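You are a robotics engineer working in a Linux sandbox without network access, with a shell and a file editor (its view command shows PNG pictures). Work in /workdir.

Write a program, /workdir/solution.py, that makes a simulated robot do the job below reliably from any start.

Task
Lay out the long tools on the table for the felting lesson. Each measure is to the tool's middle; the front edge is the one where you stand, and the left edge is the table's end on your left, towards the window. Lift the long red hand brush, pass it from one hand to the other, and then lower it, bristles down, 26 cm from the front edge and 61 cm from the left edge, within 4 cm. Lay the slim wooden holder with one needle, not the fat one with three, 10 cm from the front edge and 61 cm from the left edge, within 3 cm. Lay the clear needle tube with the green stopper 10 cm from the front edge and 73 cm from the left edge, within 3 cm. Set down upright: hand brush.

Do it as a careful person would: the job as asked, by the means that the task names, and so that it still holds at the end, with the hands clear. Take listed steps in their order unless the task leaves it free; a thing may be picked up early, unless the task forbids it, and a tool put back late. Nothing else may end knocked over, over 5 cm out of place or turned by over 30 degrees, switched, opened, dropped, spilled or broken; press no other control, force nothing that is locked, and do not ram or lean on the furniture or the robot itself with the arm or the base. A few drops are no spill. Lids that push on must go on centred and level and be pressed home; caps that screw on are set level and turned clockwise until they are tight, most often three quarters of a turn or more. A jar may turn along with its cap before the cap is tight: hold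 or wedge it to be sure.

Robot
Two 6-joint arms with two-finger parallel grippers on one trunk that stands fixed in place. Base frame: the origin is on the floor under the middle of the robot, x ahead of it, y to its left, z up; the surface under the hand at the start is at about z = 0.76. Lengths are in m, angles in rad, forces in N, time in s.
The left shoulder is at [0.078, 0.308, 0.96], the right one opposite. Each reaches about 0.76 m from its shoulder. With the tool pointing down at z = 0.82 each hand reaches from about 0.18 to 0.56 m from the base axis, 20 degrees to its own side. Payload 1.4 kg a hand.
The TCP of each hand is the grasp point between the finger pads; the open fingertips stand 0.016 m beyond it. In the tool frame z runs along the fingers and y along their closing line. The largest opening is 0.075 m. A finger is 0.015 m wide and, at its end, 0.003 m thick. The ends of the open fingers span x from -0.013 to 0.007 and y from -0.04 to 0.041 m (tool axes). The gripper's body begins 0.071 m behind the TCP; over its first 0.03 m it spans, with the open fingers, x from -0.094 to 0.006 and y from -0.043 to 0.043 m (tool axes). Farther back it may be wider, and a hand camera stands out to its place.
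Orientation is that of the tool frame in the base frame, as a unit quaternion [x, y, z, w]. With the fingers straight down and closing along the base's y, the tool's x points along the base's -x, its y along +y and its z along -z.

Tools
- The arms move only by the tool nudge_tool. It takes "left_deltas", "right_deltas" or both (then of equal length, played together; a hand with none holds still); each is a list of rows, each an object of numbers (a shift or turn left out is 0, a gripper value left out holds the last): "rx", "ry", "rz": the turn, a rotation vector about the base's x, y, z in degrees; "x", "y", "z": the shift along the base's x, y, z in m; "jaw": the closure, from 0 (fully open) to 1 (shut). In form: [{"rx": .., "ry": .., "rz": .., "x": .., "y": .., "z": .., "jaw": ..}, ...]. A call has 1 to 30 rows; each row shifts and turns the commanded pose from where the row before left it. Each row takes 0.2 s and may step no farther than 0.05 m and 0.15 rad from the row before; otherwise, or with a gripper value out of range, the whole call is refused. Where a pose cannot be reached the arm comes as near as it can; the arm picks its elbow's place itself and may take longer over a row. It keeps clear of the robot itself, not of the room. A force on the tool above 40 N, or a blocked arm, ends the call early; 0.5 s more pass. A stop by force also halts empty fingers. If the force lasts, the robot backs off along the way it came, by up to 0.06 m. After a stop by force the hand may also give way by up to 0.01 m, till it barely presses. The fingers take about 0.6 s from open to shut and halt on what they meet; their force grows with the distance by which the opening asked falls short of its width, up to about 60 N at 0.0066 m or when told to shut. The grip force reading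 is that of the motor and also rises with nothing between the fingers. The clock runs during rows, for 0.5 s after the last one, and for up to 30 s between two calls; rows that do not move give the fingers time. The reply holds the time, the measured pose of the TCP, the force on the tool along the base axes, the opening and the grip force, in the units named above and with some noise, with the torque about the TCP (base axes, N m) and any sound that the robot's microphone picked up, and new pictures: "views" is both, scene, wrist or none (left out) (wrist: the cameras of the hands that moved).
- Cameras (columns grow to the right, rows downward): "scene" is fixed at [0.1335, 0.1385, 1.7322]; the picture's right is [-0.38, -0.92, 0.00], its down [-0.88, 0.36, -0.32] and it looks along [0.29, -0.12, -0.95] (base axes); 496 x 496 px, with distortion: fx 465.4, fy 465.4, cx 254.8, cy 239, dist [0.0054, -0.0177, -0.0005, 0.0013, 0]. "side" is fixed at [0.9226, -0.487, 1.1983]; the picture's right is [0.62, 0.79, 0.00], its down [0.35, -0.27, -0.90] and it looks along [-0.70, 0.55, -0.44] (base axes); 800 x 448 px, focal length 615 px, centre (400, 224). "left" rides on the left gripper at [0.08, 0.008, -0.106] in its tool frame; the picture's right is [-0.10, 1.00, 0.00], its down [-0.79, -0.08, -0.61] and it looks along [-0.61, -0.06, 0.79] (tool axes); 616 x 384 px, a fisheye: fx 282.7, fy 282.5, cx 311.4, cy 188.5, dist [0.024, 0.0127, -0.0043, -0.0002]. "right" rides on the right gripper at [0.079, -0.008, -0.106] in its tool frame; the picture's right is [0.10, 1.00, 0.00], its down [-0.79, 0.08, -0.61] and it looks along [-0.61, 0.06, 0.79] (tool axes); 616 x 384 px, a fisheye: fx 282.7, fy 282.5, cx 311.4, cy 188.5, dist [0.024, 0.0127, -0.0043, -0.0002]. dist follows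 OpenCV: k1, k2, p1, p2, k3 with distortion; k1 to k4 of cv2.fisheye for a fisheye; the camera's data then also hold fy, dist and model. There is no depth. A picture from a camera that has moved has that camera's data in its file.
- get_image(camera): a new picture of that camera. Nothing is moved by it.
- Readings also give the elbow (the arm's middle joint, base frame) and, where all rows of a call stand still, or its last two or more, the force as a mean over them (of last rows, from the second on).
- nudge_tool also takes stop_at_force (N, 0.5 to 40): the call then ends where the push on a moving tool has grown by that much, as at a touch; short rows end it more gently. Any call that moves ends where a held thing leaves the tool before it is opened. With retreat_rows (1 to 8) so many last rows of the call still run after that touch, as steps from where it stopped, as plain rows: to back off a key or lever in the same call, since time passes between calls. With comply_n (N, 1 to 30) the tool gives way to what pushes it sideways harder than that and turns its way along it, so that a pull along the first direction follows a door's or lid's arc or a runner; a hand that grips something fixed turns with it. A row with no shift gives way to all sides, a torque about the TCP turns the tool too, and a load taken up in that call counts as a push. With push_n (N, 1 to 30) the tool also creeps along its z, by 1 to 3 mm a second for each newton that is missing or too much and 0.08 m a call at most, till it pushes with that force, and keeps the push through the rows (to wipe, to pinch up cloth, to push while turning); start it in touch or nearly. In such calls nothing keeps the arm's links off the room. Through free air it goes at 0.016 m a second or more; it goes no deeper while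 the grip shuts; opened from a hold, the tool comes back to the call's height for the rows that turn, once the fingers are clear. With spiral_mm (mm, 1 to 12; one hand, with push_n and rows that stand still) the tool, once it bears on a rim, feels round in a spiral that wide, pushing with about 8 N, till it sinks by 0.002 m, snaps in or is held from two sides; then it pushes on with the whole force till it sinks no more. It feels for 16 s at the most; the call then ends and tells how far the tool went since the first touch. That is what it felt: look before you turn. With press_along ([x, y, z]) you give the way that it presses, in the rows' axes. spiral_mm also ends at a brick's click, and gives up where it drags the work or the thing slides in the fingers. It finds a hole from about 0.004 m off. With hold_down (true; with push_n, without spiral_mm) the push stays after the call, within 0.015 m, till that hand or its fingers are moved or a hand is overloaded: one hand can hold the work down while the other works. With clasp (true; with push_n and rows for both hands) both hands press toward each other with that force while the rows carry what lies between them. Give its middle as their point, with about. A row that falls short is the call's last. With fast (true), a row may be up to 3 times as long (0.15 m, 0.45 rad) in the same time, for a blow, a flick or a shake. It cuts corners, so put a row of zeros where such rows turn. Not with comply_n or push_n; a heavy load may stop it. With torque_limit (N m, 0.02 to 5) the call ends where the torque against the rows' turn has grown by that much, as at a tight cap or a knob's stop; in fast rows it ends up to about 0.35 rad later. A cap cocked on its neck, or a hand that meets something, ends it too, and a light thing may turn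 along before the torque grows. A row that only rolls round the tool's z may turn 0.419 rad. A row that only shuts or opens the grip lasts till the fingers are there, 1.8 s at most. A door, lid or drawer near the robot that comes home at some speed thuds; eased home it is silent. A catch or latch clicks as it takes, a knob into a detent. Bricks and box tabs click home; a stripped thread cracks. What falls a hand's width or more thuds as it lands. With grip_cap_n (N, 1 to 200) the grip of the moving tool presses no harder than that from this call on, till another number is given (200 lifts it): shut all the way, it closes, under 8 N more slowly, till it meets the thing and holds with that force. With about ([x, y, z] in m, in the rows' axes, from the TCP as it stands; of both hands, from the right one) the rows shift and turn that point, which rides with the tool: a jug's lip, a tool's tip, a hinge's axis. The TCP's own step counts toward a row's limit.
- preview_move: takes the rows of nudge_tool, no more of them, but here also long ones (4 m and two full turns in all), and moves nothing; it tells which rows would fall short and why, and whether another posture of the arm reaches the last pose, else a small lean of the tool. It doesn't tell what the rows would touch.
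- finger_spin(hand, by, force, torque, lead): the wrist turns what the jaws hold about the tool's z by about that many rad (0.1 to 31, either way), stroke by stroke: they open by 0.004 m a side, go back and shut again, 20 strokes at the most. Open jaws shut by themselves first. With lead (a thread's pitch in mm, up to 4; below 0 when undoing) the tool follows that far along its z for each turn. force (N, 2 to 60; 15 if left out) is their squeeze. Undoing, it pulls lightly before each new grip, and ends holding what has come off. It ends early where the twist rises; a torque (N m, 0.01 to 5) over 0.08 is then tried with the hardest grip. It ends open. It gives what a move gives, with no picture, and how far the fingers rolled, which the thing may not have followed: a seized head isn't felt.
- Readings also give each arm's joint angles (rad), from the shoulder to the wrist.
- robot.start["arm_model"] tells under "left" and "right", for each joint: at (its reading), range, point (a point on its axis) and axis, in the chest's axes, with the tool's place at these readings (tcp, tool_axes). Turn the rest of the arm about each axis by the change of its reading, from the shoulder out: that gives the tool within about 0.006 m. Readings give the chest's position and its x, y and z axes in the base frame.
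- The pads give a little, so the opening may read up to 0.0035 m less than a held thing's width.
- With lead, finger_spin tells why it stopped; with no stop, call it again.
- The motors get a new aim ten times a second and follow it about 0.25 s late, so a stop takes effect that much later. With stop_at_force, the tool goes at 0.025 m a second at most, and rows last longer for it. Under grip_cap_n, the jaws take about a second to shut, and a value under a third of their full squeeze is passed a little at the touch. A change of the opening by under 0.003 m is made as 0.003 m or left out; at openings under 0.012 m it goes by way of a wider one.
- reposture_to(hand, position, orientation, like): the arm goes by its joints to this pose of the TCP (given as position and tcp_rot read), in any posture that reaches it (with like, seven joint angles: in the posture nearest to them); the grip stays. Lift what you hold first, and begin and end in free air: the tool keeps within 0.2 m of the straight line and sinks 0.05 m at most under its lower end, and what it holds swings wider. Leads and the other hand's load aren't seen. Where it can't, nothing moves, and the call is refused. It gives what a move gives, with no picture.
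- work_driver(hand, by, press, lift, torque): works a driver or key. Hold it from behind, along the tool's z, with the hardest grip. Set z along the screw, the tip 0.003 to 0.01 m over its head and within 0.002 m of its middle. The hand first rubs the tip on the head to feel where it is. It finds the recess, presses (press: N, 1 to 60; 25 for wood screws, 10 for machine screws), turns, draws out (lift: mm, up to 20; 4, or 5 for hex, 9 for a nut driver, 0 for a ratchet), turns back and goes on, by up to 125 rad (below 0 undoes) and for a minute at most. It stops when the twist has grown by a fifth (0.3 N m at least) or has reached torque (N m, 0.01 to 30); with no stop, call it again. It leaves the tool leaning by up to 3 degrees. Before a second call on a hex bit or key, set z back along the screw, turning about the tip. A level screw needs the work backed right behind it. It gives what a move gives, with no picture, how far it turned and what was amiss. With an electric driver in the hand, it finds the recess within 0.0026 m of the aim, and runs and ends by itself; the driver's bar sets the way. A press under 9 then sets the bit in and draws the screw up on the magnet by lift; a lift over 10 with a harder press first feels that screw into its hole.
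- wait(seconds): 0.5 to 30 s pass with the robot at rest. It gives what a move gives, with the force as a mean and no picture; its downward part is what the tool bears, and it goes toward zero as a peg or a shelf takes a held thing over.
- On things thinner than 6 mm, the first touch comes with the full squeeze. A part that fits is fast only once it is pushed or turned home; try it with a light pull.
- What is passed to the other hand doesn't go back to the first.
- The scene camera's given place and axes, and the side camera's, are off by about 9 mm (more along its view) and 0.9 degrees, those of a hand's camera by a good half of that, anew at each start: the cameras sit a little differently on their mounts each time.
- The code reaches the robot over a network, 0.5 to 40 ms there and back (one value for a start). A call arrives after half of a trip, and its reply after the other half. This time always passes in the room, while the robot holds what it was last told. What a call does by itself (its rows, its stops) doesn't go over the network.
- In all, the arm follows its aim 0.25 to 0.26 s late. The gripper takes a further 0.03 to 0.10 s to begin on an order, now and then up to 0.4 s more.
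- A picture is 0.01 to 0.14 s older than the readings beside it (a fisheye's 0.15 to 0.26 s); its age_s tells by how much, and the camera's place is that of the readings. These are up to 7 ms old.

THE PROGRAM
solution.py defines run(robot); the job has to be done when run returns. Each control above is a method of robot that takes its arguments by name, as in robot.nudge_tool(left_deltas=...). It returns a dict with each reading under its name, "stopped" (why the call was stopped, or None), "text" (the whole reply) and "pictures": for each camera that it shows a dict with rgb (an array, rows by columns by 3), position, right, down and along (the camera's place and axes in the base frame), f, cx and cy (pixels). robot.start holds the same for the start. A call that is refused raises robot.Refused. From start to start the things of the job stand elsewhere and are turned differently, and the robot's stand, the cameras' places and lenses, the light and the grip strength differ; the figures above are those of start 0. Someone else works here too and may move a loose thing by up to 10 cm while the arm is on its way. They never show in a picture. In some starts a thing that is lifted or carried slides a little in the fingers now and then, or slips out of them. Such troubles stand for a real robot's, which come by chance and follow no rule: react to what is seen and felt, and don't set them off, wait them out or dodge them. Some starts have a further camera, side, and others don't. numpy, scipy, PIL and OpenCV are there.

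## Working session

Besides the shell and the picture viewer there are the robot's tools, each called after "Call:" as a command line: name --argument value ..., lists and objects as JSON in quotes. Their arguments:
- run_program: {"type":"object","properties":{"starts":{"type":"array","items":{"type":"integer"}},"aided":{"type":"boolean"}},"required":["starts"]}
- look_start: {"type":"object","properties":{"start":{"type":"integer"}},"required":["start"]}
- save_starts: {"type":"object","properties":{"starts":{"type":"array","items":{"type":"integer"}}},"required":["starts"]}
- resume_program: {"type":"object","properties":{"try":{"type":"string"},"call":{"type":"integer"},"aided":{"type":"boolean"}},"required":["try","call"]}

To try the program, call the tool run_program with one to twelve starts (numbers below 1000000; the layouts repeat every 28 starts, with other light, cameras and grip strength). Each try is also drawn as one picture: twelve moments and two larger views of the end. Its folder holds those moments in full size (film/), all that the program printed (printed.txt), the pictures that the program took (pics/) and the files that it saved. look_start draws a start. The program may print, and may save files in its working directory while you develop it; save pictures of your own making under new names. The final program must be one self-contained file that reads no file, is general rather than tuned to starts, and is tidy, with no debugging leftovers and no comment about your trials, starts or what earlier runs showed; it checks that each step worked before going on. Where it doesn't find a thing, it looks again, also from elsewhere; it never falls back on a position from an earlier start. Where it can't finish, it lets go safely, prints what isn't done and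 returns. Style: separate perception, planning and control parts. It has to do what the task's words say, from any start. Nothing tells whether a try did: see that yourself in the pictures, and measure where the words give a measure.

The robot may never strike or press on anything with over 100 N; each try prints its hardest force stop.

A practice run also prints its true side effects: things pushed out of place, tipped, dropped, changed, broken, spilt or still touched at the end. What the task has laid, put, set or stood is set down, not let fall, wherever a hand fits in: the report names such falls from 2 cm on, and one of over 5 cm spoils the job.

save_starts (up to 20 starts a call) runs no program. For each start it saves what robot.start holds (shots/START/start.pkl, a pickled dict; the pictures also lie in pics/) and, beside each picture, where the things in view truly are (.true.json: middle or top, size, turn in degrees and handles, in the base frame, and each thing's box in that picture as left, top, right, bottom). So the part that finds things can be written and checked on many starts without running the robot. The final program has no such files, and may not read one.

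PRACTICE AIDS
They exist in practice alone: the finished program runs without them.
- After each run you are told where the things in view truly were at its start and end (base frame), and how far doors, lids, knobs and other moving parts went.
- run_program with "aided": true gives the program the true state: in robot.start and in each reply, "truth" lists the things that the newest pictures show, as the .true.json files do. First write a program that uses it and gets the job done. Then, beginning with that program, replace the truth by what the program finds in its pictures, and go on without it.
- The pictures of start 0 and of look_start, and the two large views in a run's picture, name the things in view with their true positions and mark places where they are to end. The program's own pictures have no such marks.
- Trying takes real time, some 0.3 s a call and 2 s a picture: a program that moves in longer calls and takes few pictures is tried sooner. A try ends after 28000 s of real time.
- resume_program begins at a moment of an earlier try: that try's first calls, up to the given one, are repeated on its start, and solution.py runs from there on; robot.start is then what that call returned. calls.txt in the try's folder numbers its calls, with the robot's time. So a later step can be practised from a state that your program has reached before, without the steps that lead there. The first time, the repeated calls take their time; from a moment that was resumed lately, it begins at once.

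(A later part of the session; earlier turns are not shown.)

```bash
cd /workdir; cat dev/src/a_head.py dev/src/k_plan.py dev/src/m_ctrl.py dev/src/p_kin.py
```

```text
"""Lays out a hand brush, a slim needle holder and a needle tube on the craft table.

The joint readings and the cameras' given places are a few degrees off, so every picture is
first registered against a map of the table's wood grain. That gives the true pose of the
camera, and of the hand that carries it, in one frame in which the table's edges and the
tools are measured too. Poses are 4 x 4 matrices in that frame; lengths are in m.
"""
import itertools
from dataclasses import dataclass

import cv2
import numpy as np
from scipy import ndimage
from scipy.optimize import least_squares
from scipy.spatial.transform import Rotation

HANDS = ("left", "right")
TABLE_Z = 0.76
FARTHEST_REACH = 0.66
UP = np.array([0.0, 0.0, 1.0])


class Failure(Exception):
    """A step that cannot be finished."""


class Setback(Failure):
    """A step that went wrong, and can be begun again."""


@dataclass(frozen=True)
class Tool:
    """A thing of the job. The long axis of its frame is x, and its middle is at x = y = 0."""

    name: str
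    spot: tuple  # where it belongs: from the front edge, and from the left edge
    tolerance: float
    box: tuple  # two opposite corners of its bulk
    radius: float  # of the part that is gripped
    widths: tuple  # what the fingers may read when they hold it
    squeeze: float

    def distance(self, place, points):
        """How far points are from the tool's bulk when it is at a place."""
        local = apply(inverse(place), points)
        return np.linalg.norm(local - np.clip(local, *self.box), axis=-1)


BRUSH = Tool("hand brush", (0.26, 0.61), 0.04, ((-0.14, -0.019, 0.0), (0.143, 0.019, 0.075)),
             0.0175, (0.013, 0.045), 200.0)
HOLDER = Tool("slim needle holder", (0.10, 0.61), 0.03, ((-0.05, -0.006, -0.006), (0.095, 0.006, 0.006)),
              0.006, (0.005, 0.015), 20.0)
TUBE = Tool("needle tube", (0.10, 0.73), 0.03, ((-0.052, -0.009, -0.009), (0.052, 0.009, 0.009)),
            0.009, (0.011, 0.024), 20.0)
TOOLS = (BRUSH, HOLDER, TUBE)


# ======================================================================================
# Geometry
# ======================================================================================

def pose(position=(0.0, 0.0, 0.0), yaw=0.0, pitch=0.0, roll=0.0):
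    """A pose from a position and turns, in degrees, about z, then y, then x."""
    result = np.eye(4)
    result[:3, :3] = Rotation.from_euler("ZYX", [yaw, pitch, roll], degrees=True).as_matrix()
    result[:3, 3] = position
    return result


def tool_pose(position, heading, lean=0.0, bank=0.0):
    """A hand that points down, faces along heading, and leans its fingers that way."""
    return pose(position, heading, 0.0, bank) @ pose(pitch=180.0 - lean)


def apply(frame, points):
    return np.asarray(points) @ frame[:3, :3].T + frame[:3, 3]


def inverse(frame):
    return np.linalg.inv(frame)


def shifted(frame, shift):
    return pose(shift) @ frame


def disturbed(frame, change, pivot=None):
    """The frame shifted by change[:3] and turned about pivot by the rotation vector change[3:]."""
    pivot = frame[:3, 3] if pivot is None else pivot
    motion = np.eye(4)
    motion[:3, :3] = Rotation.from_rotvec(change[3:]).as_matrix()
    motion[:3, 3] = pivot + change[:3] - motion[:3, :3] @ pivot
    return motion @ frame


def difference(start, end):
    """The shift and rotation vector that take start to end."""
    turn = Rotation.from_matrix(end[:3, :3] @ start[:3, :3].T).as_rotvec()
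    return np.concatenate([end[:3, 3] - start[:3, 3], turn])


def gap(start, end):
    """The distance and the angle, in degrees, between two poses."""
    change = difference(start, end)
    return np.linalg.norm(change[:3]), np.degrees(np.linalg.norm(change[3:]))


def heading_of(direction):
    return float(np.degrees(np.arctan2(direction[1], direction[0])))


def wrapped(degrees):
    return (degrees + 180.0) % 360.0 - 180.0


# ======================================================================================
# Planning
# ======================================================================================

STAND_OFFS = (0.09, 0.045)  # how far back from a grip the hand stops to look
TRANSIT_Z = TABLE_Z + 0.15
HIGH_LIFT, LOW_LIFT = 0.10, 0.04
TRUNK_FRONT = 0.15
HANDLE_OPENING = 0.046
IMPOSSIBLE = 1000.0

# Pairs of poses (left, right) from which the hands overlook the table. They rest at the first.
STANDS = (
    (tool_pose((0.27, 0.46, 1.0), 0.0, 2.0), tool_pose((0.27, -0.40, 1.0), 0.0, 2.0)),
    (tool_pose((0.39, 0.54, 1.0), 0.0, 10.0), tool_pose((0.41, -0.22, 1.0), 0.0, 10.0)),
    (tool_pose((0.36, 0.22, 1.02), 0.0, 12.0), tool_pose((0.28, -0.06, 1.0), 0.0, 5.0)),
    (tool_pose((0.36, 0.42, 0.98), 45.0, 12.0), tool_pose((0.36, -0.34, 0.98), 60.0, 12.0)),
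    (tool_pose((0.36, 0.16, 0.98), -60.0, 12.0), tool_pose((0.36, -0.20, 0.98), -45.0, 12.0)),
)


def lattice(low, high, step=0.015):
    """Points that fill a box."""
    axes = [np.linspace(a, b, int((b - a) / step) + 2) for a, b in zip(low, high)]
    return np.stack(np.meshgrid(*axes), -1).reshape(-1, 3)


# The gripper's body and its camera, in the tool frame.
HAND_BODY = np.vstack([lattice((-0.094, -0.045, -0.10), (0.006, 0.045, -0.071), 0.025),
                       lattice((0.02, -0.025, -0.13), (0.10, 0.025, -0.09), 0.025)])


def opening_for(tool, grip):
    on_handle = tool is BRUSH and grip[0, 3] < 0.0
    return HANDLE_OPENING if on_handle else 2 * tool.radius + 0.027


def hand_parts(opening):
    """Points on the gripper's body, followed by points on its open fingers."""
    finger = lattice((-0.008, -0.002, -0.02), (0.007, 0.002, 0.016))
    return np.vstack([HAND_BODY, finger - (0.0, opening / 2, 0.0), finger + (0.0, opening / 2, 0.0)])


def backed(hand, distance):
    return hand @ pose((0.0, 0.0, -distance))


def within_reach(arm, goal):
    """A pose in the air, drawn towards the shoulder as far as the arm needs."""
    inward = -pose(yaw=arm.bearing(goal))[:3, 0]
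    choices = [shifted(goal, pull * inward) for pull in np.arange(0.0, 0.15, 0.005)]
    return choices[np.argmax(arm.kinematics.room(list(map(arm.reading_for, choices))) > 0.06)]


def raised(arm, hand, height):
    """A hand's pose brought up to a height, if it is lower."""
    return within_reach(arm, shifted(hand, max(height - hand[2, 3], 0.0) * UP))


def transit(arm, goal):
    """A route for an empty hand that stays above everything on the table."""
    distance, angle = gap(arm.pose(), goal)
    if distance < 0.08 and angle < 20.0:
        return [goal]
    return [raised(arm, end, TRANSIT_Z) for end in (arm.pose(), goal) if end[2, 3] < TRANSIT_Z - 0.02] + [goal]


class Options:
    """Poses to choose from, each with the cost of choosing it."""

    def __init__(self, pairs):
        self.poses, self.costs = map(np.array, zip(*pairs))

    def __add__(self, other):
        return Options([*zip(self.poses, self.costs), *zip(other.poses, other.costs)])


def head_grips(leans):
    """Grips on the flat sides of the brush's head, facing the handle."""
    return Options((tool_pose((0.075, 0.0, 0.053), 180.0, lean), abs(lean - 20.0) / 10.0) for lean in leans)


def handle_grips(leans, headings=(0.0,), rolls=(0.0,), heights=(0.002,)):
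    """Grips on the brush's handle, from any side of it, at heights over its axis."""
    return Options((pose((-0.055, 0.0, 0.062), roll=roll) @ tool_pose((0.0, 0.0, height), heading, lean),
                    abs(lean - 20.0) / 10.0 + heading / 180.0 + 1000.0 * (height - 0.002))
                   for lean, heading, roll, height in itertools.product(leans, headings, rolls, heights))


def grips_on(tool, place):
    """The ways in which one hand can take a tool, as poses of the hand in the tool's frame."""
    if tool is not BRUSH:
        return Options(
            (tool_pose((slide, 0.0, 0.016 * np.cos(lean) + 0.007 * np.sin(lean) - tool.radius),
                       heading, np.degrees(lean)), 3.0 * lean + 100.0 * abs(slide + 0.003))
            for lean, heading, slide in itertools.product(np.radians([10, 17, 24, 31, 38]), (0.0, 180.0),
                                                          (-0.003, -0.022, 0.016)))
    if is_upright(place):
        return head_grips((10, 20, 28, 36)) + handle_grips((10, 20, 28, 36))
    topmost = np.degrees(np.arctan2(-place[2, 1], place[2, 2]))
    return handle_grips((0, 15, 30), (0.0, 180.0), topmost + np.array([-25, -15, 0, 15, 25]), (0.005, 0.008))


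@dataclass
class Handover:
    giver: "Arm"
    giver_grip: np.ndarray
    meeting: np.ndarray
    taker: "Arm"
    taker_grip: np.ndarray


class Planner:
    """Chooses hands, grips and places: within the arms' reach, and clear of the other tools."""

    def __init__(self, corner, places):
        self.corner, self.places = corner, places

    def on_table(self, from_front, from_left, heading=0.0, height=0.0):
        return self.corner @ pose((from_front, -from_left, height), heading)

    def miss(self, tool):
        """How far a tool is from its spot, as a share of what is allowed."""
        off = self.places[tool][:2, 3] - self.on_table(*tool.spot)[:2, 3]
        return np.linalg.norm(off) / tool.tolerance

    def rests_at_spot(self, tool):
        """The brush is best laid along the front edge; the thin tools side by side, pointing away."""
        front, left = tool.spot
        headings = np.arange(-180.0, 180.0, 10.0)
        skews = {BRUSH: 1.5 * (np.abs(headings) - 90.0), HOLDER: headings,
                 TUBE: 90.0 - np.abs(np.abs(headings) - 90.0)}[tool]
        height = 0.0 if tool is BRUSH else tool.radius
        return Options((self.on_table(front - short, left, heading, height),
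                        min((skew / 30.0) ** 2, 5.0 + abs(skew) / 30.0) + 400.0 * short)
                       for (heading, skew), short in itertools.product(zip(headings, skews), (0.0, 0.01)))

    def interim_rests(self):
        """Places where the brush can wait for a new grip: upright, or else tipping onto its side."""
        ways = [(pose(), 40.0)] + [(pose((0.0, 0.0, 0.028), roll=roll) @ pose(-BRUSH_PIVOT), 200.0)
                                   for roll in (-100.0, 100.0)]
        return Options((self.on_table(0.17, left, heading) @ way, cost)
                       for left, heading, (way, cost) in itertools.product((0.52, 0.62), range(0, 360, 30), ways))

    def clearance(self, tool, points):
        """The least distance of each set of points from the tools other than this one."""
        distances = [other.distance(place, points).min(-1)
                     for other, place in self.places.items() if other is not tool]
        return np.min(distances + [np.ones(points.shape[:-2])], axis=0)

    def holding_costs(self, arm, tool, places, grips):
        """The cost of holding a tool at each place (rows) with each grip (columns)."""
        hands = places.poses[:, None] @ grips.poses[None]
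        parts = np.array([hand_parts(opening_for(tool, grip)) for grip in grips.poses])
        points = parts @ hands[..., :3, :3].swapaxes(-1, -2) + hands[..., None, :3, 3]
        heights = points[..., 2] - TABLE_Z
        usable = ((heights[..., :len(HAND_BODY)].min(-1) > 0.018) & (heights.min(-1) > -0.004)
                  & (points[..., 0].min(-1) > TRUNK_FRONT)
                  & (hands[..., 2, 2] < -0.3) & (np.abs(hands[..., 2, 1]) < 0.95))
        readings = np.reshape([arm.reading_for(hand) for hand in hands[usable]], (-1, 4, 4))
        room = np.full(usable.shape, -1.0)
        if usable.any():
            room[usable] = np.minimum(arm.kinematics.room(readings),
                                      arm.kinematics.room(backed(readings, STAND_OFFS[-1])))
        bulk = np.array([apply(place, lattice(*tool.box)) for place in places.poses])
        clearance = np.minimum(self.clearance(tool, points), self.clearance(tool, bulk)[:, None])
        return (np.where(room > 0.0, 10.0 * np.maximum(1.0 - room / 0.2, 0.0) ** 2, IMPOSSIBLE)
                + 20.0 * np.maximum(1.0 - clearance / 0.02, 0.0) ** 2 + 80.0 * (clearance < 0.002)
                + 15.0 * np.maximum(-arm.side * hands[..., 1, 3] - 0.08, 0.0)
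                + 5.0 * np.maximum(hands[..., 0, 0], 0.0) + 3.0 * hands[..., 2, 1] ** 2 + places.costs[:, None])

    def moving_costs(self, arm, tool, starts, grips, ends):
        """The cost of taking a tool from each start (rows) to its best end, with each grip (columns)."""
        return (self.holding_costs(arm, tool, starts, grips) + grips.costs
                + self.holding_costs(arm, tool, ends, grips).min(0))

    def plan_move(self, arms, tool, rests):
        """The hand and the grip with which to take a tool to one of the rests."""
        here, grips = Options([(self.places[tool], 0.0)]), grips_on(tool, self.places[tool])
        costs = np.array([self.moving_costs(arm, tool, here, grips, rests)[0] for arm in arms])
        arm, grip = np.unravel_index(np.argmin(costs), costs.shape)
        if costs.min() >= IMPOSSIBLE:
            raise Failure(f"the {tool.name} is out of reach")
        return arms[arm], grips.poses[grip]

    def plan_rest(self, arm, rests):
        """The rest that is best for what a hand holds, with the grip as it is now."""
        costs = self.holding_costs(arm, arm.load, rests, Options([(arm.grip, 0.0)]))[:, 0]
        if costs.min() >= IMPOSSIBLE:
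            raise Setback(f"the {arm.load.name} cannot be set down with this grip")
        return rests.poses[np.argmin(costs)]

    def plan_handover(self, pairs):
        """The best way to take the standing brush to its spot by way of a giver and a taker."""
        here, rests = Options([(self.places[BRUSH], 0.0)]), self.rests_at_spot(BRUSH)
        ends = head_grips((22, 29, 36)), handle_grips((22, 29, 36))
        best, least = None, IMPOSSIBLE
        for (giver, taker), end in itertools.product(pairs, (0, 1)):
            given, taken = ends[end], ends[1 - end]
            along = giver.side * (90.0, -90.0)[end]
            meetings = Options(
                (self.on_table(front, left, along + skew, HIGH_LIFT), 40.0 * (0.18 - front) + abs(skew) / 15.0)
                for front, left, skew in itertools.product((0.18, 0.14, 0.10), (0.56, 0.61, 0.66), (0, -15, 15)))
            giving = self.moving_costs(giver, BRUSH, meetings, given, here)
            taking = self.moving_costs(taker, BRUSH, meetings, taken, rests)
            costs = giving.min(1) + taking.min(1) - meetings.costs
            row = np.argmin(costs)
            if costs[row] < least:
                best, least = Handover(giver, given.poses[giving[row].argmin()], meetings.poses[row],
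                                       taker, taken.poses[taking[row].argmin()]), costs[row]
        return best

    def plan_lift(self, arm, rest):
        """How high a tool is carried to a rest: low, unless it is the brush or has to cross one."""
        if arm.load is BRUSH:
            return HIGH_LIFT
        parts = np.vstack([HAND_BODY, apply(inverse(arm.grip), lattice(*arm.load.box))])
        hands = arm.kinematics.path(*(shifted(hand, LOW_LIFT * UP) for hand in (arm.pose(), rest @ arm.grip)))
        swept = np.array([apply(hand, parts) for hand in hands])
        return LOW_LIFT if self.clearance(arm.load, swept).min() > 0.015 else HIGH_LIFT

# ======================================================================================
# Control
# ======================================================================================

FULLY_OPEN = 0.075
STRAIGHTEST_ELBOW = 0.5  # a straighter arm sags and shakes


class Kinematics:
    """One arm's joints, solved for many tool poses at a time."""

    def __init__(self, start, hand):
        model = start["arm_model"][hand]
        chest = pose(start["chest position"])
        chest[:3, :3] = np.array(start["chest axes"]).T
        self.used = np.flatnonzero(np.linalg.norm(model["axis"], axis=1) > 0.5)
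        self.home = np.array(model["at"])[self.used]
        self.limits = np.array(model["range"])[self.used]
        self.points = apply(chest, np.array(model["point"])[self.used])
        axes = np.array(model["axis"])[self.used] @ chest[:3, :3].T
        self.axes = axes / np.linalg.norm(axes, axis=1, keepdims=True)
        tool = pose(model["tcp"])
        tool[:3, :3] = Rotation.from_matrix(np.array(model["tool_axes"]).T).as_matrix()
        self.tool = chest @ tool
        self.shoulder = self.points[0]

    def forward(self, angles):
        """The tool poses, and the joints' points and axes, for rows of joint angles."""
        frames = np.tile(np.eye(4), (len(angles), 1, 1))
        points, axes = [], []
        for point, axis, turn in zip(self.points, self.axes, (angles - self.home).T):
            points.append(frames[:, :3, :3] @ point + frames[:, :3, 3])
            axes.append(frames[:, :3, :3] @ axis)
            joint = np.tile(np.eye(4), (len(angles), 1, 1))
            joint[:, :3, :3] = Rotation.from_rotvec(np.outer(turn, axis)).as_matrix()
            joint[:, :3, 3] = point - joint[:, :3, :3] @ point
            frames = frames @ joint
        return frames @ self.tool, np.stack(points, 1), np.stack(axes, 1)

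    def solve(self, targets):
        """Joint angles for the poses, and their least room to a joint's end (below 0: no reach)."""
        targets = np.reshape(targets, (-1, 4, 4))
        angles = np.tile(self.home, (len(targets), 1))
        for _ in range(25):
            tools, points, axes = self.forward(angles)
            turns = targets[:, :3, :3] @ tools[:, :3, :3].transpose(0, 2, 1)
            misses = np.hstack([targets[:, :3, 3] - tools[:, :3, 3],
                                0.2 * Rotation.from_matrix(turns).as_rotvec()])
            rates = np.concatenate([np.cross(axes, tools[:, None, :3, 3] - points), 0.2 * axes], 2)
            normal = rates @ rates.transpose(0, 2, 1) + 1e-4 * np.eye(6)
            steps = np.linalg.solve(normal, rates @ misses[:, :, None])[:, :, 0]
            angles += np.clip(steps, -0.4, 0.4)
            angles[:, :-1] = np.clip(angles[:, :-1], *self.limits[:-1].T)
        angles[:, -1] = np.radians(wrapped(np.degrees(angles[:, -1])))
        room = np.minimum(angles - self.limits[:, 0], self.limits[:, 1] - angles)
        room[:, 2] = np.minimum(room[:, 2], 0.4 * (angles[:, 2] - STRAIGHTEST_ELBOW))
        miss = np.linalg.norm(misses, axis=1)
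        return angles, np.where(miss < 0.001, room.min(1), -1.0 - miss)

    def room(self, targets):
        return self.solve(targets)[1]

    def path(self, start, end, pace=1.0):
        """Poses, one for each row, on an eased line between the joint angles of two poses."""
        first, last = self.solve([start, end])[0]

        def poses_at(shares):
            return self.forward(first + np.outer(shares, last - first))[0]

        steps = [gap(*pair) for pair in itertools.pairwise(poses_at(np.linspace(0.0, 1.0, 9)))]
        rows = 8.0 * np.max(np.divide(steps, (0.028, 5.0))) / pace
        phases = np.linspace(0.0, np.pi, int(rows + np.sqrt(rows)) + 2)[1:]
        return list(poses_at((1.0 - np.cos(phases)) / 2))
```

```bash
cd /workdir; cat dev/src/q_rig.py dev/src/f_eyes.py dev/src/d_tips.py dev/wrap.py dev/build.py
```

```text
class Arm:
    """What one arm was told, what it reads, how far that is from the truth, and what it holds."""

    def __init__(self, start, hand):
        self.hand = hand
        self.side = 1.0 if hand == "left" else -1.0
        self.kinematics = Kinematics(start, hand)
        self.read = self.command = self.reading_in(start)
        self.width = start[f"{hand}_width"]
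        self.bias = np.zeros((2, 3))  # the readings' error, in axes that swing with the arm
        self.load = None
        self.grip = None  # the hand's pose in the frame of its load

    def reading_in(self, reply):
        read = pose(reply[f"{self.hand}_position"])
        read[:3, :3] = Rotation.from_quat(reply[f"{self.hand}_tcp_rot"]).as_matrix()
        return read

    def note(self, reply):
        self.read, self.width = self.reading_in(reply), reply[f"{self.hand}_width"]

    def bearing(self, frame):
        return heading_of(frame[:3, 3] - self.kinematics.shoulder)

    def error(self, frame=None):
        swing = pose(yaw=self.bearing(self.read if frame is None else frame))[:3, :3]
        return (self.bias @ swing.T).ravel()

    def calibrate(self, view):
        if view.registered:
            self.bias = view.error.reshape(2, 3) @ pose(yaw=self.bearing(view.read_tool))[:3, :3]

    def pose(self):
        return disturbed(self.read, self.error())

    def reading_for(self, goal):
        return disturbed(goal, -self.error(goal))

    def load_pose(self):
        return self.pose() @ inverse(self.grip)


class Rig:
    """Moves the arms and fingers, and checks after each call that it went as meant."""

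    def __init__(self, robot):
        self.robot = robot
        self.arms = [Arm(robot.start, hand) for hand in HANDS]

    def other(self, arm):
        return self.arms[1 - self.arms.index(arm)]

    def send(self, rows, **options):
        try:
            reply = self.robot.nudge_tool(**{f"{arm.hand}_deltas": rows[arm] for arm in rows}, **options)
        except self.robot.Refused as refusal:
            for arm in rows:
                arm.command = arm.read
            raise Setback(f"a move was refused: {refusal}") from refusal
        cut_short = reply["stopped"] or ("out of reach" if "out of reach" in reply["text"] else None)
        for arm in self.arms:
            arm.note(reply)
            if cut_short and arm in rows:
                arm.command = arm.read
        for arm in self.arms:
            if arm.load is not None and not arm.load.widths[0] < arm.width < arm.load.widths[1]:
                tool, arm.load = arm.load, None
                if self.other(arm).load is None:
                    raise Setback(f"the {tool.name} is not in the {arm.hand} hand")
        if cut_short:
            raise Setback(f"a move was cut short: {cut_short}")
        return reply

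    def play(self, paths):
        """Leads each arm's command through its poses, one a row."""
        for first in range(0, max(map(len, paths.values())), 30):
            count = min(30, max(map(len, paths.values())) - first)
            rows = {arm: [] for arm in paths}
            for (arm, path), index in itertools.product(paths.items(), range(first, first + count)):
                step = path[min(index, len(path) - 1)]
                change, arm.command = difference(arm.command, step), step
                values = np.concatenate([change[:3], np.degrees(change[3:])])
                rows[arm].append(dict(zip(("x", "y", "z", "rx", "ry", "rz"), values.tolist())))
            self.send(rows)

    def move(self, routes):
        """Moves arms, at the same time, through lists of true poses."""
        paths = {}
        for arm, route in routes.items():
            stops = [arm.command, *map(arm.reading_for, route)]
            paths[arm] = [step for start, end in itertools.pairwise(stops)
                          for step in arm.kinematics.path(start, end, 0.7 if arm.load else 1.0)]
        self.play(paths)

    def correct(self, arm, change):
        """Adds a change to the command, so that the lag of the soft joints is kept."""
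        self.play({arm: arm.kinematics.path(arm.command, disturbed(arm.command, change), 0.5)})

    def settle(self, arm, goal):
        """Brings a hand to a nearby pose by its readings."""
        for _ in range(5):
            distance, angle = gap(arm.pose(), goal)
            if distance < 0.002 and angle < 0.8:
                return
            self.correct(arm, difference(arm.pose(), goal))
        distance, angle = gap(arm.pose(), goal)
        if distance > 0.012 or angle > 6.0:
            raise Setback(f"the {arm.hand} hand does not get where it should")

    def lower(self, arm, goal, patience):
        """Sinks to a pose, or till it is held up; returns the height that is left.

        Close to the pose, so many steps without way count as a touch. Higher up it takes more
        of them, since the joints' friction stalls the hand too.
        """
        self.settle(arm, shifted(goal, 0.02 * UP))
        self.correct(arm, difference(arm.pose(), shifted(goal, 0.007 * UP)))
        stalls = 0
        while (height := arm.pose()[2, 3] - goal[2, 3]) > 0.0007:
            if stalls >= (patience if height < 0.004 else 5):
                break
            change = 0.4 * difference(arm.pose(), goal)
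            change[2] = -np.clip(height, 0.002, 0.003)
            self.correct(arm, change)
            stalls = stalls + 1 if height - (arm.pose()[2, 3] - goal[2, 3]) < 0.0007 else 0
        if stalls or arm.load is not None:
            self.relax(arm, goal)
        return arm.pose()[2, 3] - goal[2, 3]

    def relax(self, arm, goal):
        """Leaves the load to the table, so that the arm does not spring when it lets go."""
        slack = arm.reading_for(goal)
        slack[:3, 3] = arm.read[:3, 3]
        self.play({arm: arm.kinematics.path(arm.command, slack, 0.2)})

    def release(self, arm, width):
        """Opens a little at first, so that the fingers steady the load while it settles."""
        self.open(arm, arm.width + 0.005)
        self.open(arm, width)

    def open(self, arm, width=FULLY_OPEN):
        arm.load = None
        self.send({arm: [{"jaw": 1.0 - width / FULLY_OPEN}]})
        if arm.width < width - 0.006:
            self.send({arm: [{"x": 0.0}] * 4})
        if arm.width < width - 0.006:
            raise Setback(f"the {arm.hand} hand does not open")

    def shut(self, arm, tool, grip):
        arm.load, arm.grip = tool, grip
        self.send({arm: [{"jaw": 1.0}, {"x": 0.0}, {"x": 0.0}]}, grip_cap_n=tool.squeeze)
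        if arm.load is None:
            raise Setback(f"the {arm.hand} hand missed the {tool.name}")

    def pictures_from(self, arms):
        return self.send({arm: [{"x": 0.0}] * 2 for arm in arms}, views="wrist")["pictures"]

    def scene_picture(self):
        return self.robot.get_image(camera="scene")["pictures"]["scene"]

class Eyes:
    """Takes and registers pictures, and keeps where the tools were last seen."""

    def __init__(self, rig):
        self.rig = rig
        self.table = TableMap()
        self.corner = None
        self.places = {}
        self.mounts = {arm: np.zeros(3) for arm in rig.arms}
        self.scene = None
        self.shots = {arm: [] for arm in rig.arms}

    def collect(self):
        """Keeps a picture from each open hand for the map, and a first one of the scene."""
        pictures = self.rig.pictures_from(self.rig.arms)
        for arm in self.rig.arms:
            self.shots[arm].insert(0, (pictures[arm.hand], arm.read))
        self.scene = self.scene or View(self.rig.scene_picture())

    def make_map(self):
        """Maps the table from the collected pictures; tells whether its corner was found."""
        views = {}
        for arm, shots in self.shots.items():
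            self.mounts[arm] = measure_mount([View(*shot) for shot in shots])
            views[arm] = [View(*shot, self.mounts[arm]) for shot in shots]
        self.table = TableMap()
        placed = self.table.build([self.scene, *itertools.chain(*zip(*views.values()))])
        for arm in self.rig.arms:
            for view in reversed(views[arm]):
                arm.calibrate(view)
        self.corner = self.table.find_corner(placed) if len(placed) > 3 else None
        return self.corner is not None

    def look(self, arms, scene=False):
        """New views from hands, whose true poses are measured anew by them, and of the scene."""
        pictures = self.rig.pictures_from(arms)
        views = [View(pictures[arm.hand], arm.read, self.mounts[arm]) for arm in arms]
        for arm, view in zip(arms, views):
            view.error = arm.error()
            self.table.register(view)
            arm.calibrate(view)
        if scene:
            views.append(View(self.rig.scene_picture()))
            views[-1].error = self.scene.error
        return views

    def find(self, tool, views):
        """Tells whether the views show a tool on the table, and notes its place if so."""
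        if tool is BRUSH:
            place = BrushFinder(views).on_table(self.places.get(BRUSH))
        else:
            sightings = [sighting for view in views for sighting in self.rods(tool, view)]
            place = max(sightings, key=lambda sighting: sighting[1])[0] if sightings else None
        if place is not None:
            self.places[tool] = place
        return place is not None

    def rods(self, tool, view):
        """A view's sightings (pose, worth) of a thin tool; one near the last is worth more."""
        finder = RodFinder(view, self.table, tool.radius)
        for place, sharpness in finder.holders() if tool is HOLDER else finder.tubes():
            ray = np.linspace(place[:3, 3], view.camera()[:3, 3], 100)
            bristles = BRUSH in self.places and BRUSH.distance(self.places[BRUSH], ray).min() < 0.005
            if place[0, 3] < FARTHEST_REACH and not bristles:
                moved = gap(self.places.get(tool, place), place)[0]
                yield place, sharpness / (1.0 + (moved / 0.15) ** 2)

    def grip_on_brush(self, arm, views):
        """The pose of a hand in the frame of the brush that it holds, or None if unclear."""
        hand = arm.pose()
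        brush = BrushFinder(views).in_hand(arm.load_pose(), hand[:3, 3])
        return None if brush is None else inverse(brush) @ hand
# ======================================================================================
# Perception: fingertips and tools
# ======================================================================================

OPEN_FINGERTIPS = np.array([[0.0068, -0.039, 0.015], [0.0068, 0.039, 0.015]])


def find_fingertips(views):
    """The pixels of the open fingertips: the top ends of what stays dark in all pictures."""
    brightness = np.percentile([view.colours.brightness for view in views], 70, axis=0)
    tips = []
    for column, row in views[0].pixels_of(*apply(tool_to_camera(views[0]), OPEN_FINGERTIPS).T):
        top, left = int(row) - 45, int(column) - 45
        window = brightness[top:top + 100, left:left + 90]
        finger, table = np.percentile(window[70:], 15), np.median(window[:20])
        level = np.log((np.exp(finger) + np.exp(table)) / 2)
        fine = cv2.resize(window, None, fx=4, fy=4, interpolation=cv2.INTER_LINEAR)
        labels, _ = ndimage.label(grown(shrunk(fine < level, 6), 6))
        counts = np.bincount(labels[-1], minlength=2)[1:]
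        cells = np.argwhere(labels == 1 + np.argmax(counts))
        if table - finger < 0.4 or counts.max() == 0 or cells[:, 0].min() == 0:
            return None
        end = cells[cells[:, 0] <= cells[:, 0].min() + 6]
        tips.append([left + (end[:, 1].mean() - 1.5) / 4, top + (end[:, 0].min() - 2.0) / 4])
    return np.array(tips)


def tool_to_camera(view):
    return inverse(view.read_camera) @ view.read_tool


def measure_mount(views):
    """How far a hand's camera sits from its given place (tool axes); nil if unclear."""
    tips = find_fingertips(views)
    if tips is None:
        return np.zeros(3)
    frame = tool_to_camera(views[0])
    fit = least_squares(
        lambda shift: (views[0].pixels_of(*apply(frame, OPEN_FINGERTIPS - shift).T) - tips).ravel(),
        np.zeros(3))
    return fit.x if np.abs(fit.fun).max() < 4.0 and np.abs(fit.x).max() < 0.022 else np.zeros(3)

# ---- development wrapper ----
import pickle, time, traceback, sys
np.set_printoptions(precision=3,suppress=True,linewidth=200)
def _fmt(e): return f"{np.round(e[:3]*1000,1)} {np.round(np.degrees(e[3:]),1)}"
def _show(P):
    h,b,p=Rotation.from_matrix(P[:3,:3]).as_euler('ZXY',degrees=True); return f"{np.round(P[:3,3],3)} h{h:.0f} l{wrapped(180-p):.0f} b{b:.0f}"
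def _obj(P):
    h,p,r=Rotation.from_matrix(P[:3,:3]).as_euler('ZYX',degrees=True); return f"{np.round(P[:3,3],3)} y{h:.1f} p{p:.1f} r{r:.1f}"
_S=dict(n=0,t=0,truth={},log=[],job=None,F=np.eye(4))
_out=open('dev.txt','w')
def _p(*a): print(f"[{_S['n']:3d} {_S['t']:6.1f}]",*a,file=_out,flush=True)
_NAMES={BRUSH:'hand brush',HOLDER:'slim wooden needle holder',TUBE:'spare needle tube'}
class _Robot:
    def __init__(s,r): s.r=r; s.start=r.start; s.Refused=r.Refused; s.note(r.start)
    def resume(s):
        if 'arm_model' in s.start: return
        d=pickle.load(open(f"/workdir/shots/{OPTS['start']}/start.pkl",'rb'))
        rep=s.r.nudge_tool(left_deltas=[{'jaw':0.0}],right_deltas=[{'jaw':0.0}])
        s.start={**d,**rep}
    def note(s,rep):
        for t in rep.get('truth') or []: _S['truth'][t['name']]=dict(t,n=_S['n'])
        _S['t']=rep.get('time',_S['t'])
    def __getattr__(s,name):
        def f(**kw):
            rep=getattr(s.r,name)(**kw); _S['n']+=1; s.note(rep)
            if rep.get('stopped'): _p('STOPPED',rep['stopped'])
            extra=[l for l in rep.get('text','').split('\n') if not l.startswith(('left_','right_','time','chest','left joints','right joints')) and name=='nudge_tool']
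            extra=[l for l in extra if not rep.get('pictures') or 'heard' in l]
            if extra: _p('TEXT',extra)
            _S['log'].append((name,kw,{k:v for k,v in rep.items() if k!='pictures'}))
            return rep
        return f
def _truth(tool):
    t=_S['truth'].get(_NAMES[tool])
    if not t: return ''
    return f" TRUE({t['n']}) {np.round(apply(_S['F'],t['centre']),3)} y{t.get('yaw')} t{t.get('tilt')} z{t.get('foot_top_z')}"
def _wrap(cls,name,before=None,after=None):
    old=getattr(cls,name)
    def new(self,*a,**k):
        if before: before(self,*a,**k)
        r=old(self,*a,**k)
        if after: after(r,self,*a,**k)
        return r
    setattr(cls,name,new)
def _map(r,eyes):
    _p('map',r,None if eyes.corner is None else _obj(eyes.corner),[np.round(m*1000,1) for m in eyes.mounts.values()],_fmt(eyes.scene.error))
    t=_S['truth'].get('craft table')
    if t and r:
        true=pose((t['top'][0]-0.49,t['top'][1]+0.76,0.76)); _S['F']=eyes.corner@inverse(true); _p('  corner error',_fmt(difference(true,eyes.corner)))
    pickle.dump(dict(total=eyes.table.total,weight=eyes.table.weight,on_table=eyes.table.on_table,corner=eyes.corner),open('map.pkl','wb'))
_wrap(Eyes,'make_map',after=_map)
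def _look(views,eyes,arms,scene=False):
    for a,v in zip(arms,views): _p('  look',a.hand,_show(a.pose()),'err',_fmt(v.error),getattr(v,'support',None),'' if v.registered else 'UNREGISTERED')
    pickle.dump(dict(places={t.name:p for t,p in eyes.places.items()},truth=dict(_S['truth']),F=_S['F'],views=[dict({k:x for k,x in vars(v).items() if k not in('colours','rgb')},rgb=v.rgb.astype(np.uint8)) for v in views]),open(f"look{_S['n']:03d}.pkl",'wb'))
_wrap(Eyes,'look',after=_look)
_wrap(Eyes,'find',after=lambda r,e,tool,views:_p('  find',tool.name,_obj(e.places[tool]) if r else 'NONE',_truth(tool)))
def _grip(r,e,arm,views):
    _p('  expected',_obj(arm.load_pose()),'grip',_show(arm.grip))
    if r is None: _p('  grip NONE',_truth(BRUSH))
    else: B=arm.pose()@inverse(r); _p('  measured',_obj(B),'grip',_show(r),'mid',np.round(apply(B,(0,0,0.039)),3),_truth(BRUSH))
_wrap(Eyes,'grip_on_brush',after=_grip)
_wrap(Rig,'settle',after=lambda r,g,arm,goal:_p('  settled',arm.hand,_show(goal),_fmt(difference(goal,arm.pose())),'lag',_fmt(difference(arm.command,arm.read))))
_wrap(Rig,'lower',after=lambda r,g,arm,goal,**k:_p('  lowered',arm.hand,_show(goal),_fmt(difference(goal,arm.pose())),'lag',_fmt(difference(arm.command,arm.read)),_S['log'][-1][2][arm.hand+'_wrist_force']))
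_wrap(Rig,'shut',after=lambda r,g,arm,tool,grip:_p('  shut',arm.hand,arm.width,_S['log'][-1][2][arm.hand+'_finger_force'],_show(grip)))
def _moved(r,g,routes):
    for a,route in routes.items():
        d,ang=gap(route[-1],a.pose()); _p('  moved',a.hand,_show(route[-1]),f'{d*1000:.0f}mm {ang:.1f}deg w{a.width}','SHORT' if d>0.015 or ang>3 else '')
_wrap(Rig,'move',after=_moved)
for _n in ('see_to','inspect','pick_up','hand_over','set_down','let_go'):
    _wrap(Job,_n,before=lambda j,*a,_n=_n:_p(_n.upper(),*[getattr(x,'name',getattr(x,'hand','')) for x in a]))
def _sb(self,*a): Exception.__init__(self,*a); _p('RAISE',type(self).__name__,*a)
Failure.__init__=_sb
def _init(r,j,robot):
    _S['job']=j
    if 'taker' in OPTS: j.taker=j.rig.arms[HANDS.index(OPTS['taker'])]; j.giver=j.rig.other(j.taker)
    if 'only' in OPTS: j.undone=[TOOLS[int(OPTS['only'])]]; j.inspect=lambda:None
_wrap(Job,'__init__',after=_init)
_wrap(Planner,'plan_rest',after=lambda r,p,arm,rests:_p('  rest',_obj(r),'hand',_show(r@arm.grip)))
exec(open('/workdir/dev/faults.py').read())
_run=run
def run(robot):
    t=time.time()
    r=_Robot(robot); r.resume()
    try: _run(r)
    except Exception: _p(traceback.format_exc()); print(traceback.format_exc())
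    pickle.dump(_S['log'],open('log.pkl','wb')); print('calls',_S['n'],'sim',_S['t'],'real',round(time.time()-t))
import glob, sys
text=''.join(open(f).read() for f in sorted(glob.glob('/workdir/dev/src/*.py')))
open('/workdir/dev/built.py','w').write(text)
if sys.argv[1]=='final': open('/workdir/solution.py','w').write(text)
else:
    opts=dict(a.split('=') for a in sys.argv[2:])
    open('/workdir/solution.py','w').write(text+f'\nOPTS={opts!r}\n'+open('/workdir/dev/wrap.py').read())
```

```bash
cd /workdir; cat dev/src/e_tools.py; cat dev/brief.py
```

```text
# The brush's frame: x towards the head, z up from the bristles' tips, the origin at its middle.
BRUSH_SPINE = np.column_stack([np.linspace(-0.13, 0.135, 19), np.zeros(19),
                               np.interp(np.linspace(-0.13, 0.135, 19), [-0.14, 0.02], [0.067, 0.053])])
BRUSH_PIVOT = np.array([0.0, 0.0, 0.052])
STANDING_DOUBT = np.array([0.05, 0.05, 0.002, *np.radians([1.0, 1.0, 20.0])])
FALLEN_DOUBT = np.array([0.05, 0.05, 0.002, *np.radians([2.0, 1.5, 20.0])])
HELD_DOUBT = np.array([0.015, 0.004, 0.008, *np.radians([4.0, 8.0, 3.0])])
BRUSH_RESTS = (pose(), pose((0.0, 0.052, 0.018), roll=90.0), pose((0.0, -0.052, 0.018), roll=-90.0),
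               pose((0.0, 0.0, 0.067), pitch=3.4, roll=180.0))


def rounded_box(offsets, half_sizes, radius):
    excess = np.stack([np.abs(o) - h + radius for o, h in zip(offsets, half_sizes)], -1)
    return np.linalg.norm(np.maximum(excess, 0.0), axis=-1) + np.minimum(excess.max(-1), 0.0) - radius


def brush_distance(points):
    """The signed distance of points, in the brush's frame, from its red head and handle."""
    x, y, z = np.moveaxis(points, -1, 0)
    head = rounded_box((x - 0.062, y, z - 0.052),
                       (0.080, np.interp(x, [0.095, 0.142], [0.0175, 0.0132]), 0.0065), 0.003)
    share = np.clip(-x / 0.139, 0.0, 1.0)
    handle = rounded_box((x + 0.069, y, z - 0.058 - 0.0095 * share),
                         (0.070, 0.0117 - 0.0018 * share, 0.0102 - 0.0022 * share), 0.008)
    return np.minimum(head, handle)


def is_upright(brush):
    return brush[2, 2] > np.cos(np.radians(15.0))


def at_rest(brush):
    """The nearest pose in which the brush can stand or lie on the table."""
    rest = max(BRUSH_RESTS, key=lambda rest: rest[2, :3] @ brush[2, :3])
    return pose((*apply(brush, BRUSH_PIVOT)[:2], TABLE_Z), heading_of(brush[:, 0])) @ rest


class BrushFinder:
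    """Fits the brush's shape to the red outlines in views of one moment."""

    def __init__(self, views):
        self.views = views
        origins, rays, free = [np.zeros((0, 3))], [np.zeros((0, 3))], [np.zeros(0, bool)]
        for view in views:
            pixels, against_wood = self.outline(view.colours)
            if len(pixels):
                every = max(1, len(pixels) // 160)
                camera = view.camera()
                rays.append(view.rays(pixels[::every]) @ camera[:3, :3].T)
                origins.append(np.tile(camera[:3, 3], (len(rays[-1]), 1)))
                free.append(against_wood[::every])
        self.origins, self.rays, self.free = map(np.concatenate, (origins, rays, free))

    @staticmethod
    def outline(colours):
        """The red areas' border pixels, and which of them are not the border of something in front."""
        red = ndimage.binary_fill_holes(grown(shrunk(colours.red, 1), 1))
        beyond = ((colours.brightness > -0.7) & (colours.redness + colours.yellowness > -0.25)
                  & colours.inside & ~red)
        beyond[:4], beyond[-4:], beyond[:, :4], beyond[:, -4:] = False, False, False, False
        pixels, free = [], []
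        for axis, way in itertools.product((0, 1), (1, -1)):
            border = red & ~np.roll(red, way, axis)
            pixels.append((np.argwhere(border) - 0.5 * way * np.eye(2)[axis])[:, ::-1])
            free.append(np.roll(beyond, 3 * way, axis)[border])
        return np.concatenate(pixels), np.concatenate(free)

    def grazing_points(self, brush):
        """The point of each outline ray that lies deepest in the brush, or nearest to it."""
        to_brush = inverse(brush)
        origins, rays = apply(to_brush, self.origins), self.rays @ to_brush[:3, :3].T
        offsets = BRUSH_SPINE - origins[:, None]
        reaches = np.einsum("nki,ni->nk", offsets, rays)
        nearest = np.argmin((offsets ** 2).sum(-1) - reaches ** 2, axis=1)
        span = 0.03 / np.maximum(np.hypot(rays[:, 1], rays[:, 2]), 0.25)
        index = np.arange(len(rays))
        reaches = reaches[index, nearest][:, None] + span[:, None] * np.linspace(-1.0, 1.0, 21)
        points = origins[:, None] + reaches[..., None] * rays[:, None]
        return apply(brush, points[index, np.argmin(brush_distance(points), axis=1)])

    def misses(self, brush, points):
        distances = brush_distance(apply(inverse(brush), points))
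        return np.where(self.free, distances, np.maximum(distances, 0.0))

    def fit(self, guess, doubt, axes, pivot):
        """The pose near the guess that fits best; doubt holds along the given axes, about pivot."""
        def moved(scaled):
            return disturbed(guess, ((scaled * doubt).reshape(2, 3) @ axes.T).ravel(), pivot)

        scaled = np.zeros(6)
        for scale in (0.02, 0.012, 0.008, 0.005, 0.004, 0.003, 0.002, 0.002, 0.0015, 0.0015):
            points = self.grazing_points(moved(scaled))
            now = self.misses(moved(scaled), points)
            rates = np.stack([self.misses(moved(scaled + 0.01 * unit), points) - now
                              for unit in np.eye(6)], 1) / 0.01
            weights = 0.15 / scale ** 2 / (1.0 + (now / scale) ** 2) ** 2
            normal = rates.T @ (weights[:, None] * rates) + np.eye(6)
            scaled -= np.linalg.solve(normal, rates.T @ (weights * now) + scaled)
        return moved(scaled)

    def score(self, brush):
        """How many outline points the pose explains; 0 if the pictures contradict it."""
        misses = self.misses(brush, self.grazing_points(brush))
        fits = np.exp(-(misses / 0.003) ** 2)
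        spine = apply(brush, BRUSH_SPINE)[None]
        on_wood = np.mean([sample(view.colours.wood, view.project(spine)) for view in self.views])
        sound = (fits.sum() > 0.6 * (np.abs(misses) < 0.025).sum() and on_wood < 0.12
                 and fits[self.free].sum() > 25)
        return fits.sum() if sound else 0.0

    def guesses(self):
        """Level poses along the longest red patch of each view."""
        grid = Grid((0.12, -0.7), (0.85, 0.9), 0.004)
        for view, height in itertools.product(self.views, (0.055, 0.018)):
            points = grid.points(TABLE_Z + height)
            red = sample(view.colours.red, view.project(points)) > 0.5
            labels, count = ndimage.label(grown(red, 4))
            patches = [principal_axis(points[red & (labels == label)][:, :2])
                       for label in range(1, count + 1) if (red & (labels == label)).sum() > 40]
            if patches:
                middle, way, length = max(patches, key=lambda patch: patch[2])
                slack = max(0.28 - length, 0.0) / 2
                for slide, turn, rest in itertools.product(
                        (-slack, 0.0, slack) if slack > 0.02 else (0.0,), (0.0, 180.0),
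                        BRUSH_RESTS[:1] if height > 0.05 else BRUSH_RESTS[1:]):
                    yield pose((*(middle + slide * way), TABLE_Z), heading_of(way) + turn) @ rest

    def on_table(self, last=None):
        """The pose of the brush at rest on the table, or None."""
        if self.free.sum() < 25:
            return None
        best, best_score = None, 0.0
        for guess in itertools.chain([] if last is None else [at_rest(last)], self.guesses()):
            standing = is_upright(guess)
            brush = self.fit(guess, STANDING_DOUBT if standing else FALLEN_DOUBT,
                             pose(yaw=heading_of(guess[:, 0]))[:3, :3], apply(guess, BRUSH_PIVOT))
            score = self.score(brush) * (1.0 if standing else 0.93)
            if score > best_score * 1.02:
                best, best_score = brush, score
        return best

    def in_hand(self, expected, grip_point):
        """The pose of the brush that is held at a point, or None."""
        if self.free.sum() < 25:
            return None
        fits = [self.fit(expected @ pose((slide, 0.0, 0.0)), HELD_DOUBT, expected[:3, :3], grip_point)
                for slide in (0.0, -0.025, 0.025)]
        scores = np.array([self.score(brush) for brush in fits]) * (1.03, 1.0, 1.0)
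        return fits[np.argmax(scores)] if scores.max() > 0.0 else None


def principal_axis(points):
    """The middle, direction and length of a long patch of points."""
    way = np.linalg.svd(points - points.mean(0), full_matrices=False)[2][0]
    along = (points - points.mean(0)) @ way
    return points.mean(0) + way * (along.max() + along.min()) / 2, way, np.ptp(along)


class RodFinder:
    """Finds the thin tools that lie on the table by how their colour differs from the wood's."""

    def __init__(self, view, table, height):
        self.view, self.grid, self.height = view, table.grid, TABLE_Z + height
        self.plan = Plan(view, self.grid, self.height)
        self.usable = self.plan.seen & table.on_table & (self.plan.sharpness > 0.25)
        self.wood = self.usable & (sample(view.colours.wood, self.plan.pixels) > 0.5)
        self.usable &= sample(view.colours.dark | view.colours.red, self.plan.pixels) < 0.2
        yellowness = self.plan.draw(view.colours.yellowness)
        plain = np.abs(yellowness - masked_blur(yellowness, self.wood, 16.0)) < 0.05
        self.yellow = (yellowness - masked_blur(yellowness, self.wood & plain, 16.0)) * self.usable

    def patches(self, mask, areas):
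        """The cells of each patch whose area is in a range."""
        labels, _ = ndimage.label(mask)
        for label, box in enumerate(ndimage.find_objects(labels), 1):
            cells = np.argwhere(labels[box] == label) + [box[0].start, box[1].start]
            if areas[0] < len(cells) * CELL ** 2 < areas[1]:
                yield cells

    def strip(self, image, frame, alongs, acrosses):
        """An image's values on a lattice in a tool's frame."""
        along, across = np.meshgrid(alongs, acrosses, indexing="ij")
        points = apply(frame, np.stack([along, across, 0.0 * along], -1))
        return sample(image, ((points[..., :2] - self.grid.low) / CELL)[..., ::-1])

    def sighting(self, frame):
        row, column = np.round((frame[:2, 3] - self.grid.low) / CELL).astype(int)
        return frame, ndimage.map_coordinates(self.plan.sharpness, [[row], [column]], order=0)[0]

    def holders(self):
        """Sightings (pose, sharpness) of a slim wooden handle, with x towards its needle."""
        peaks = ndimage.maximum_filter(blur(self.yellow, 1.5), 21)
        for cells in self.patches(self.yellow > np.clip(0.5 * peaks, 0.075, 0.13), (0.0004, 0.003)):
            points = self.grid.place(cells)[:, :2]
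            middle, way, length = principal_axis(points)
            along = (points - middle) @ way
            if (along < -0.3 * length).sum() < (along > 0.3 * length).sum():
                way, along = -way, -along
            frame = pose((*(middle + way * (0.049 - length / 2)), self.height), heading_of(way))
            eye = apply(inverse(frame), self.view.camera()[:3, 3])
            slant = eye[2] / np.hypot(eye[1], eye[2])
            width = slant * len(cells) * CELL ** 2 / length
            flanks = self.strip(self.wood | ~self.usable, frame, np.linspace(-0.04, 0.03, 15),
                                np.array([-1.0, 1.0]) * (0.010 / slant + 0.008))
            whole = self.strip(self.usable, frame, [-0.055, 0.05], [0.0]).min() > 0.5
            if 0.072 < length < 0.118 and 0.006 < width < 0.016 and flanks.mean() > 0.6 and whole:
                yield self.sighting(frame)

    def tubes(self):
        """Sightings (pose, sharpness) of a grey tube, with x away from its green stopper."""
        green = (sample(self.view.colours.green, self.plan.pixels) > 0.5) & self.plan.seen
        alongs, acrosses = np.linspace(0.018, 0.082, 17), np.linspace(-0.02, 0.02, 21)
        core = np.where(np.abs(acrosses) < 0.007, 1 / 7, np.where(np.abs(acrosses) > 0.015, -1 / 6, 0.0))
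        for cells in self.patches(grown(green, 1), (0.00008, 0.0012)):
            stopper = self.grid.place(cells, self.height).mean(0)
            frames = [pose(stopper, yaw) for yaw in range(0, 360, 4)]
            contrasts = [np.clip(-self.strip(self.yellow, frame, alongs, acrosses), -0.05, 0.15) @ core
                         for frame in frames]
            best = int(np.argmax(np.mean(contrasts, 1)))
            frame, clear = frames[best], contrasts[best] > 0.04
            on_wood = self.strip(self.wood, frame, alongs[clear], [-0.02, 0.02]) if clear.sum() > 8 else 0
            if np.mean(on_wood) > 0.5:
                grey = np.maximum(-self.strip(self.yellow, frame, alongs[clear], acrosses) - 0.04, 1e-6)
                centres = grey @ acrosses / grey.sum(1)
                slope, offset = np.polyfit([0.0, 0.0, *alongs[clear]], [0.0, 0.0, *centres], 1)
                yield self.sighting(frame @ pose((0.0, offset, 0.0), np.degrees(np.arctan(slope)))
                                    @ pose((0.042, 0.0, 0.0)))

import sys,glob,re,os
for d in sorted(glob.glob(f'/workdir/runs/{sys.argv[1]}*')):
    print('==',os.path.basename(d),open(d+'/printed.txt').read().strip().split('\n')[-1])
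    for l in open(d+'/dev.txt'):
        if re.search(r'RAISE|STOPPED|TEXT|UNREG|NONE|corner error|SHORT|Trace|Error|FAULT'+('|'+sys.argv[2] if len(sys.argv)>2 else ''),l): print('  ',l.rstrip()[:230])
```

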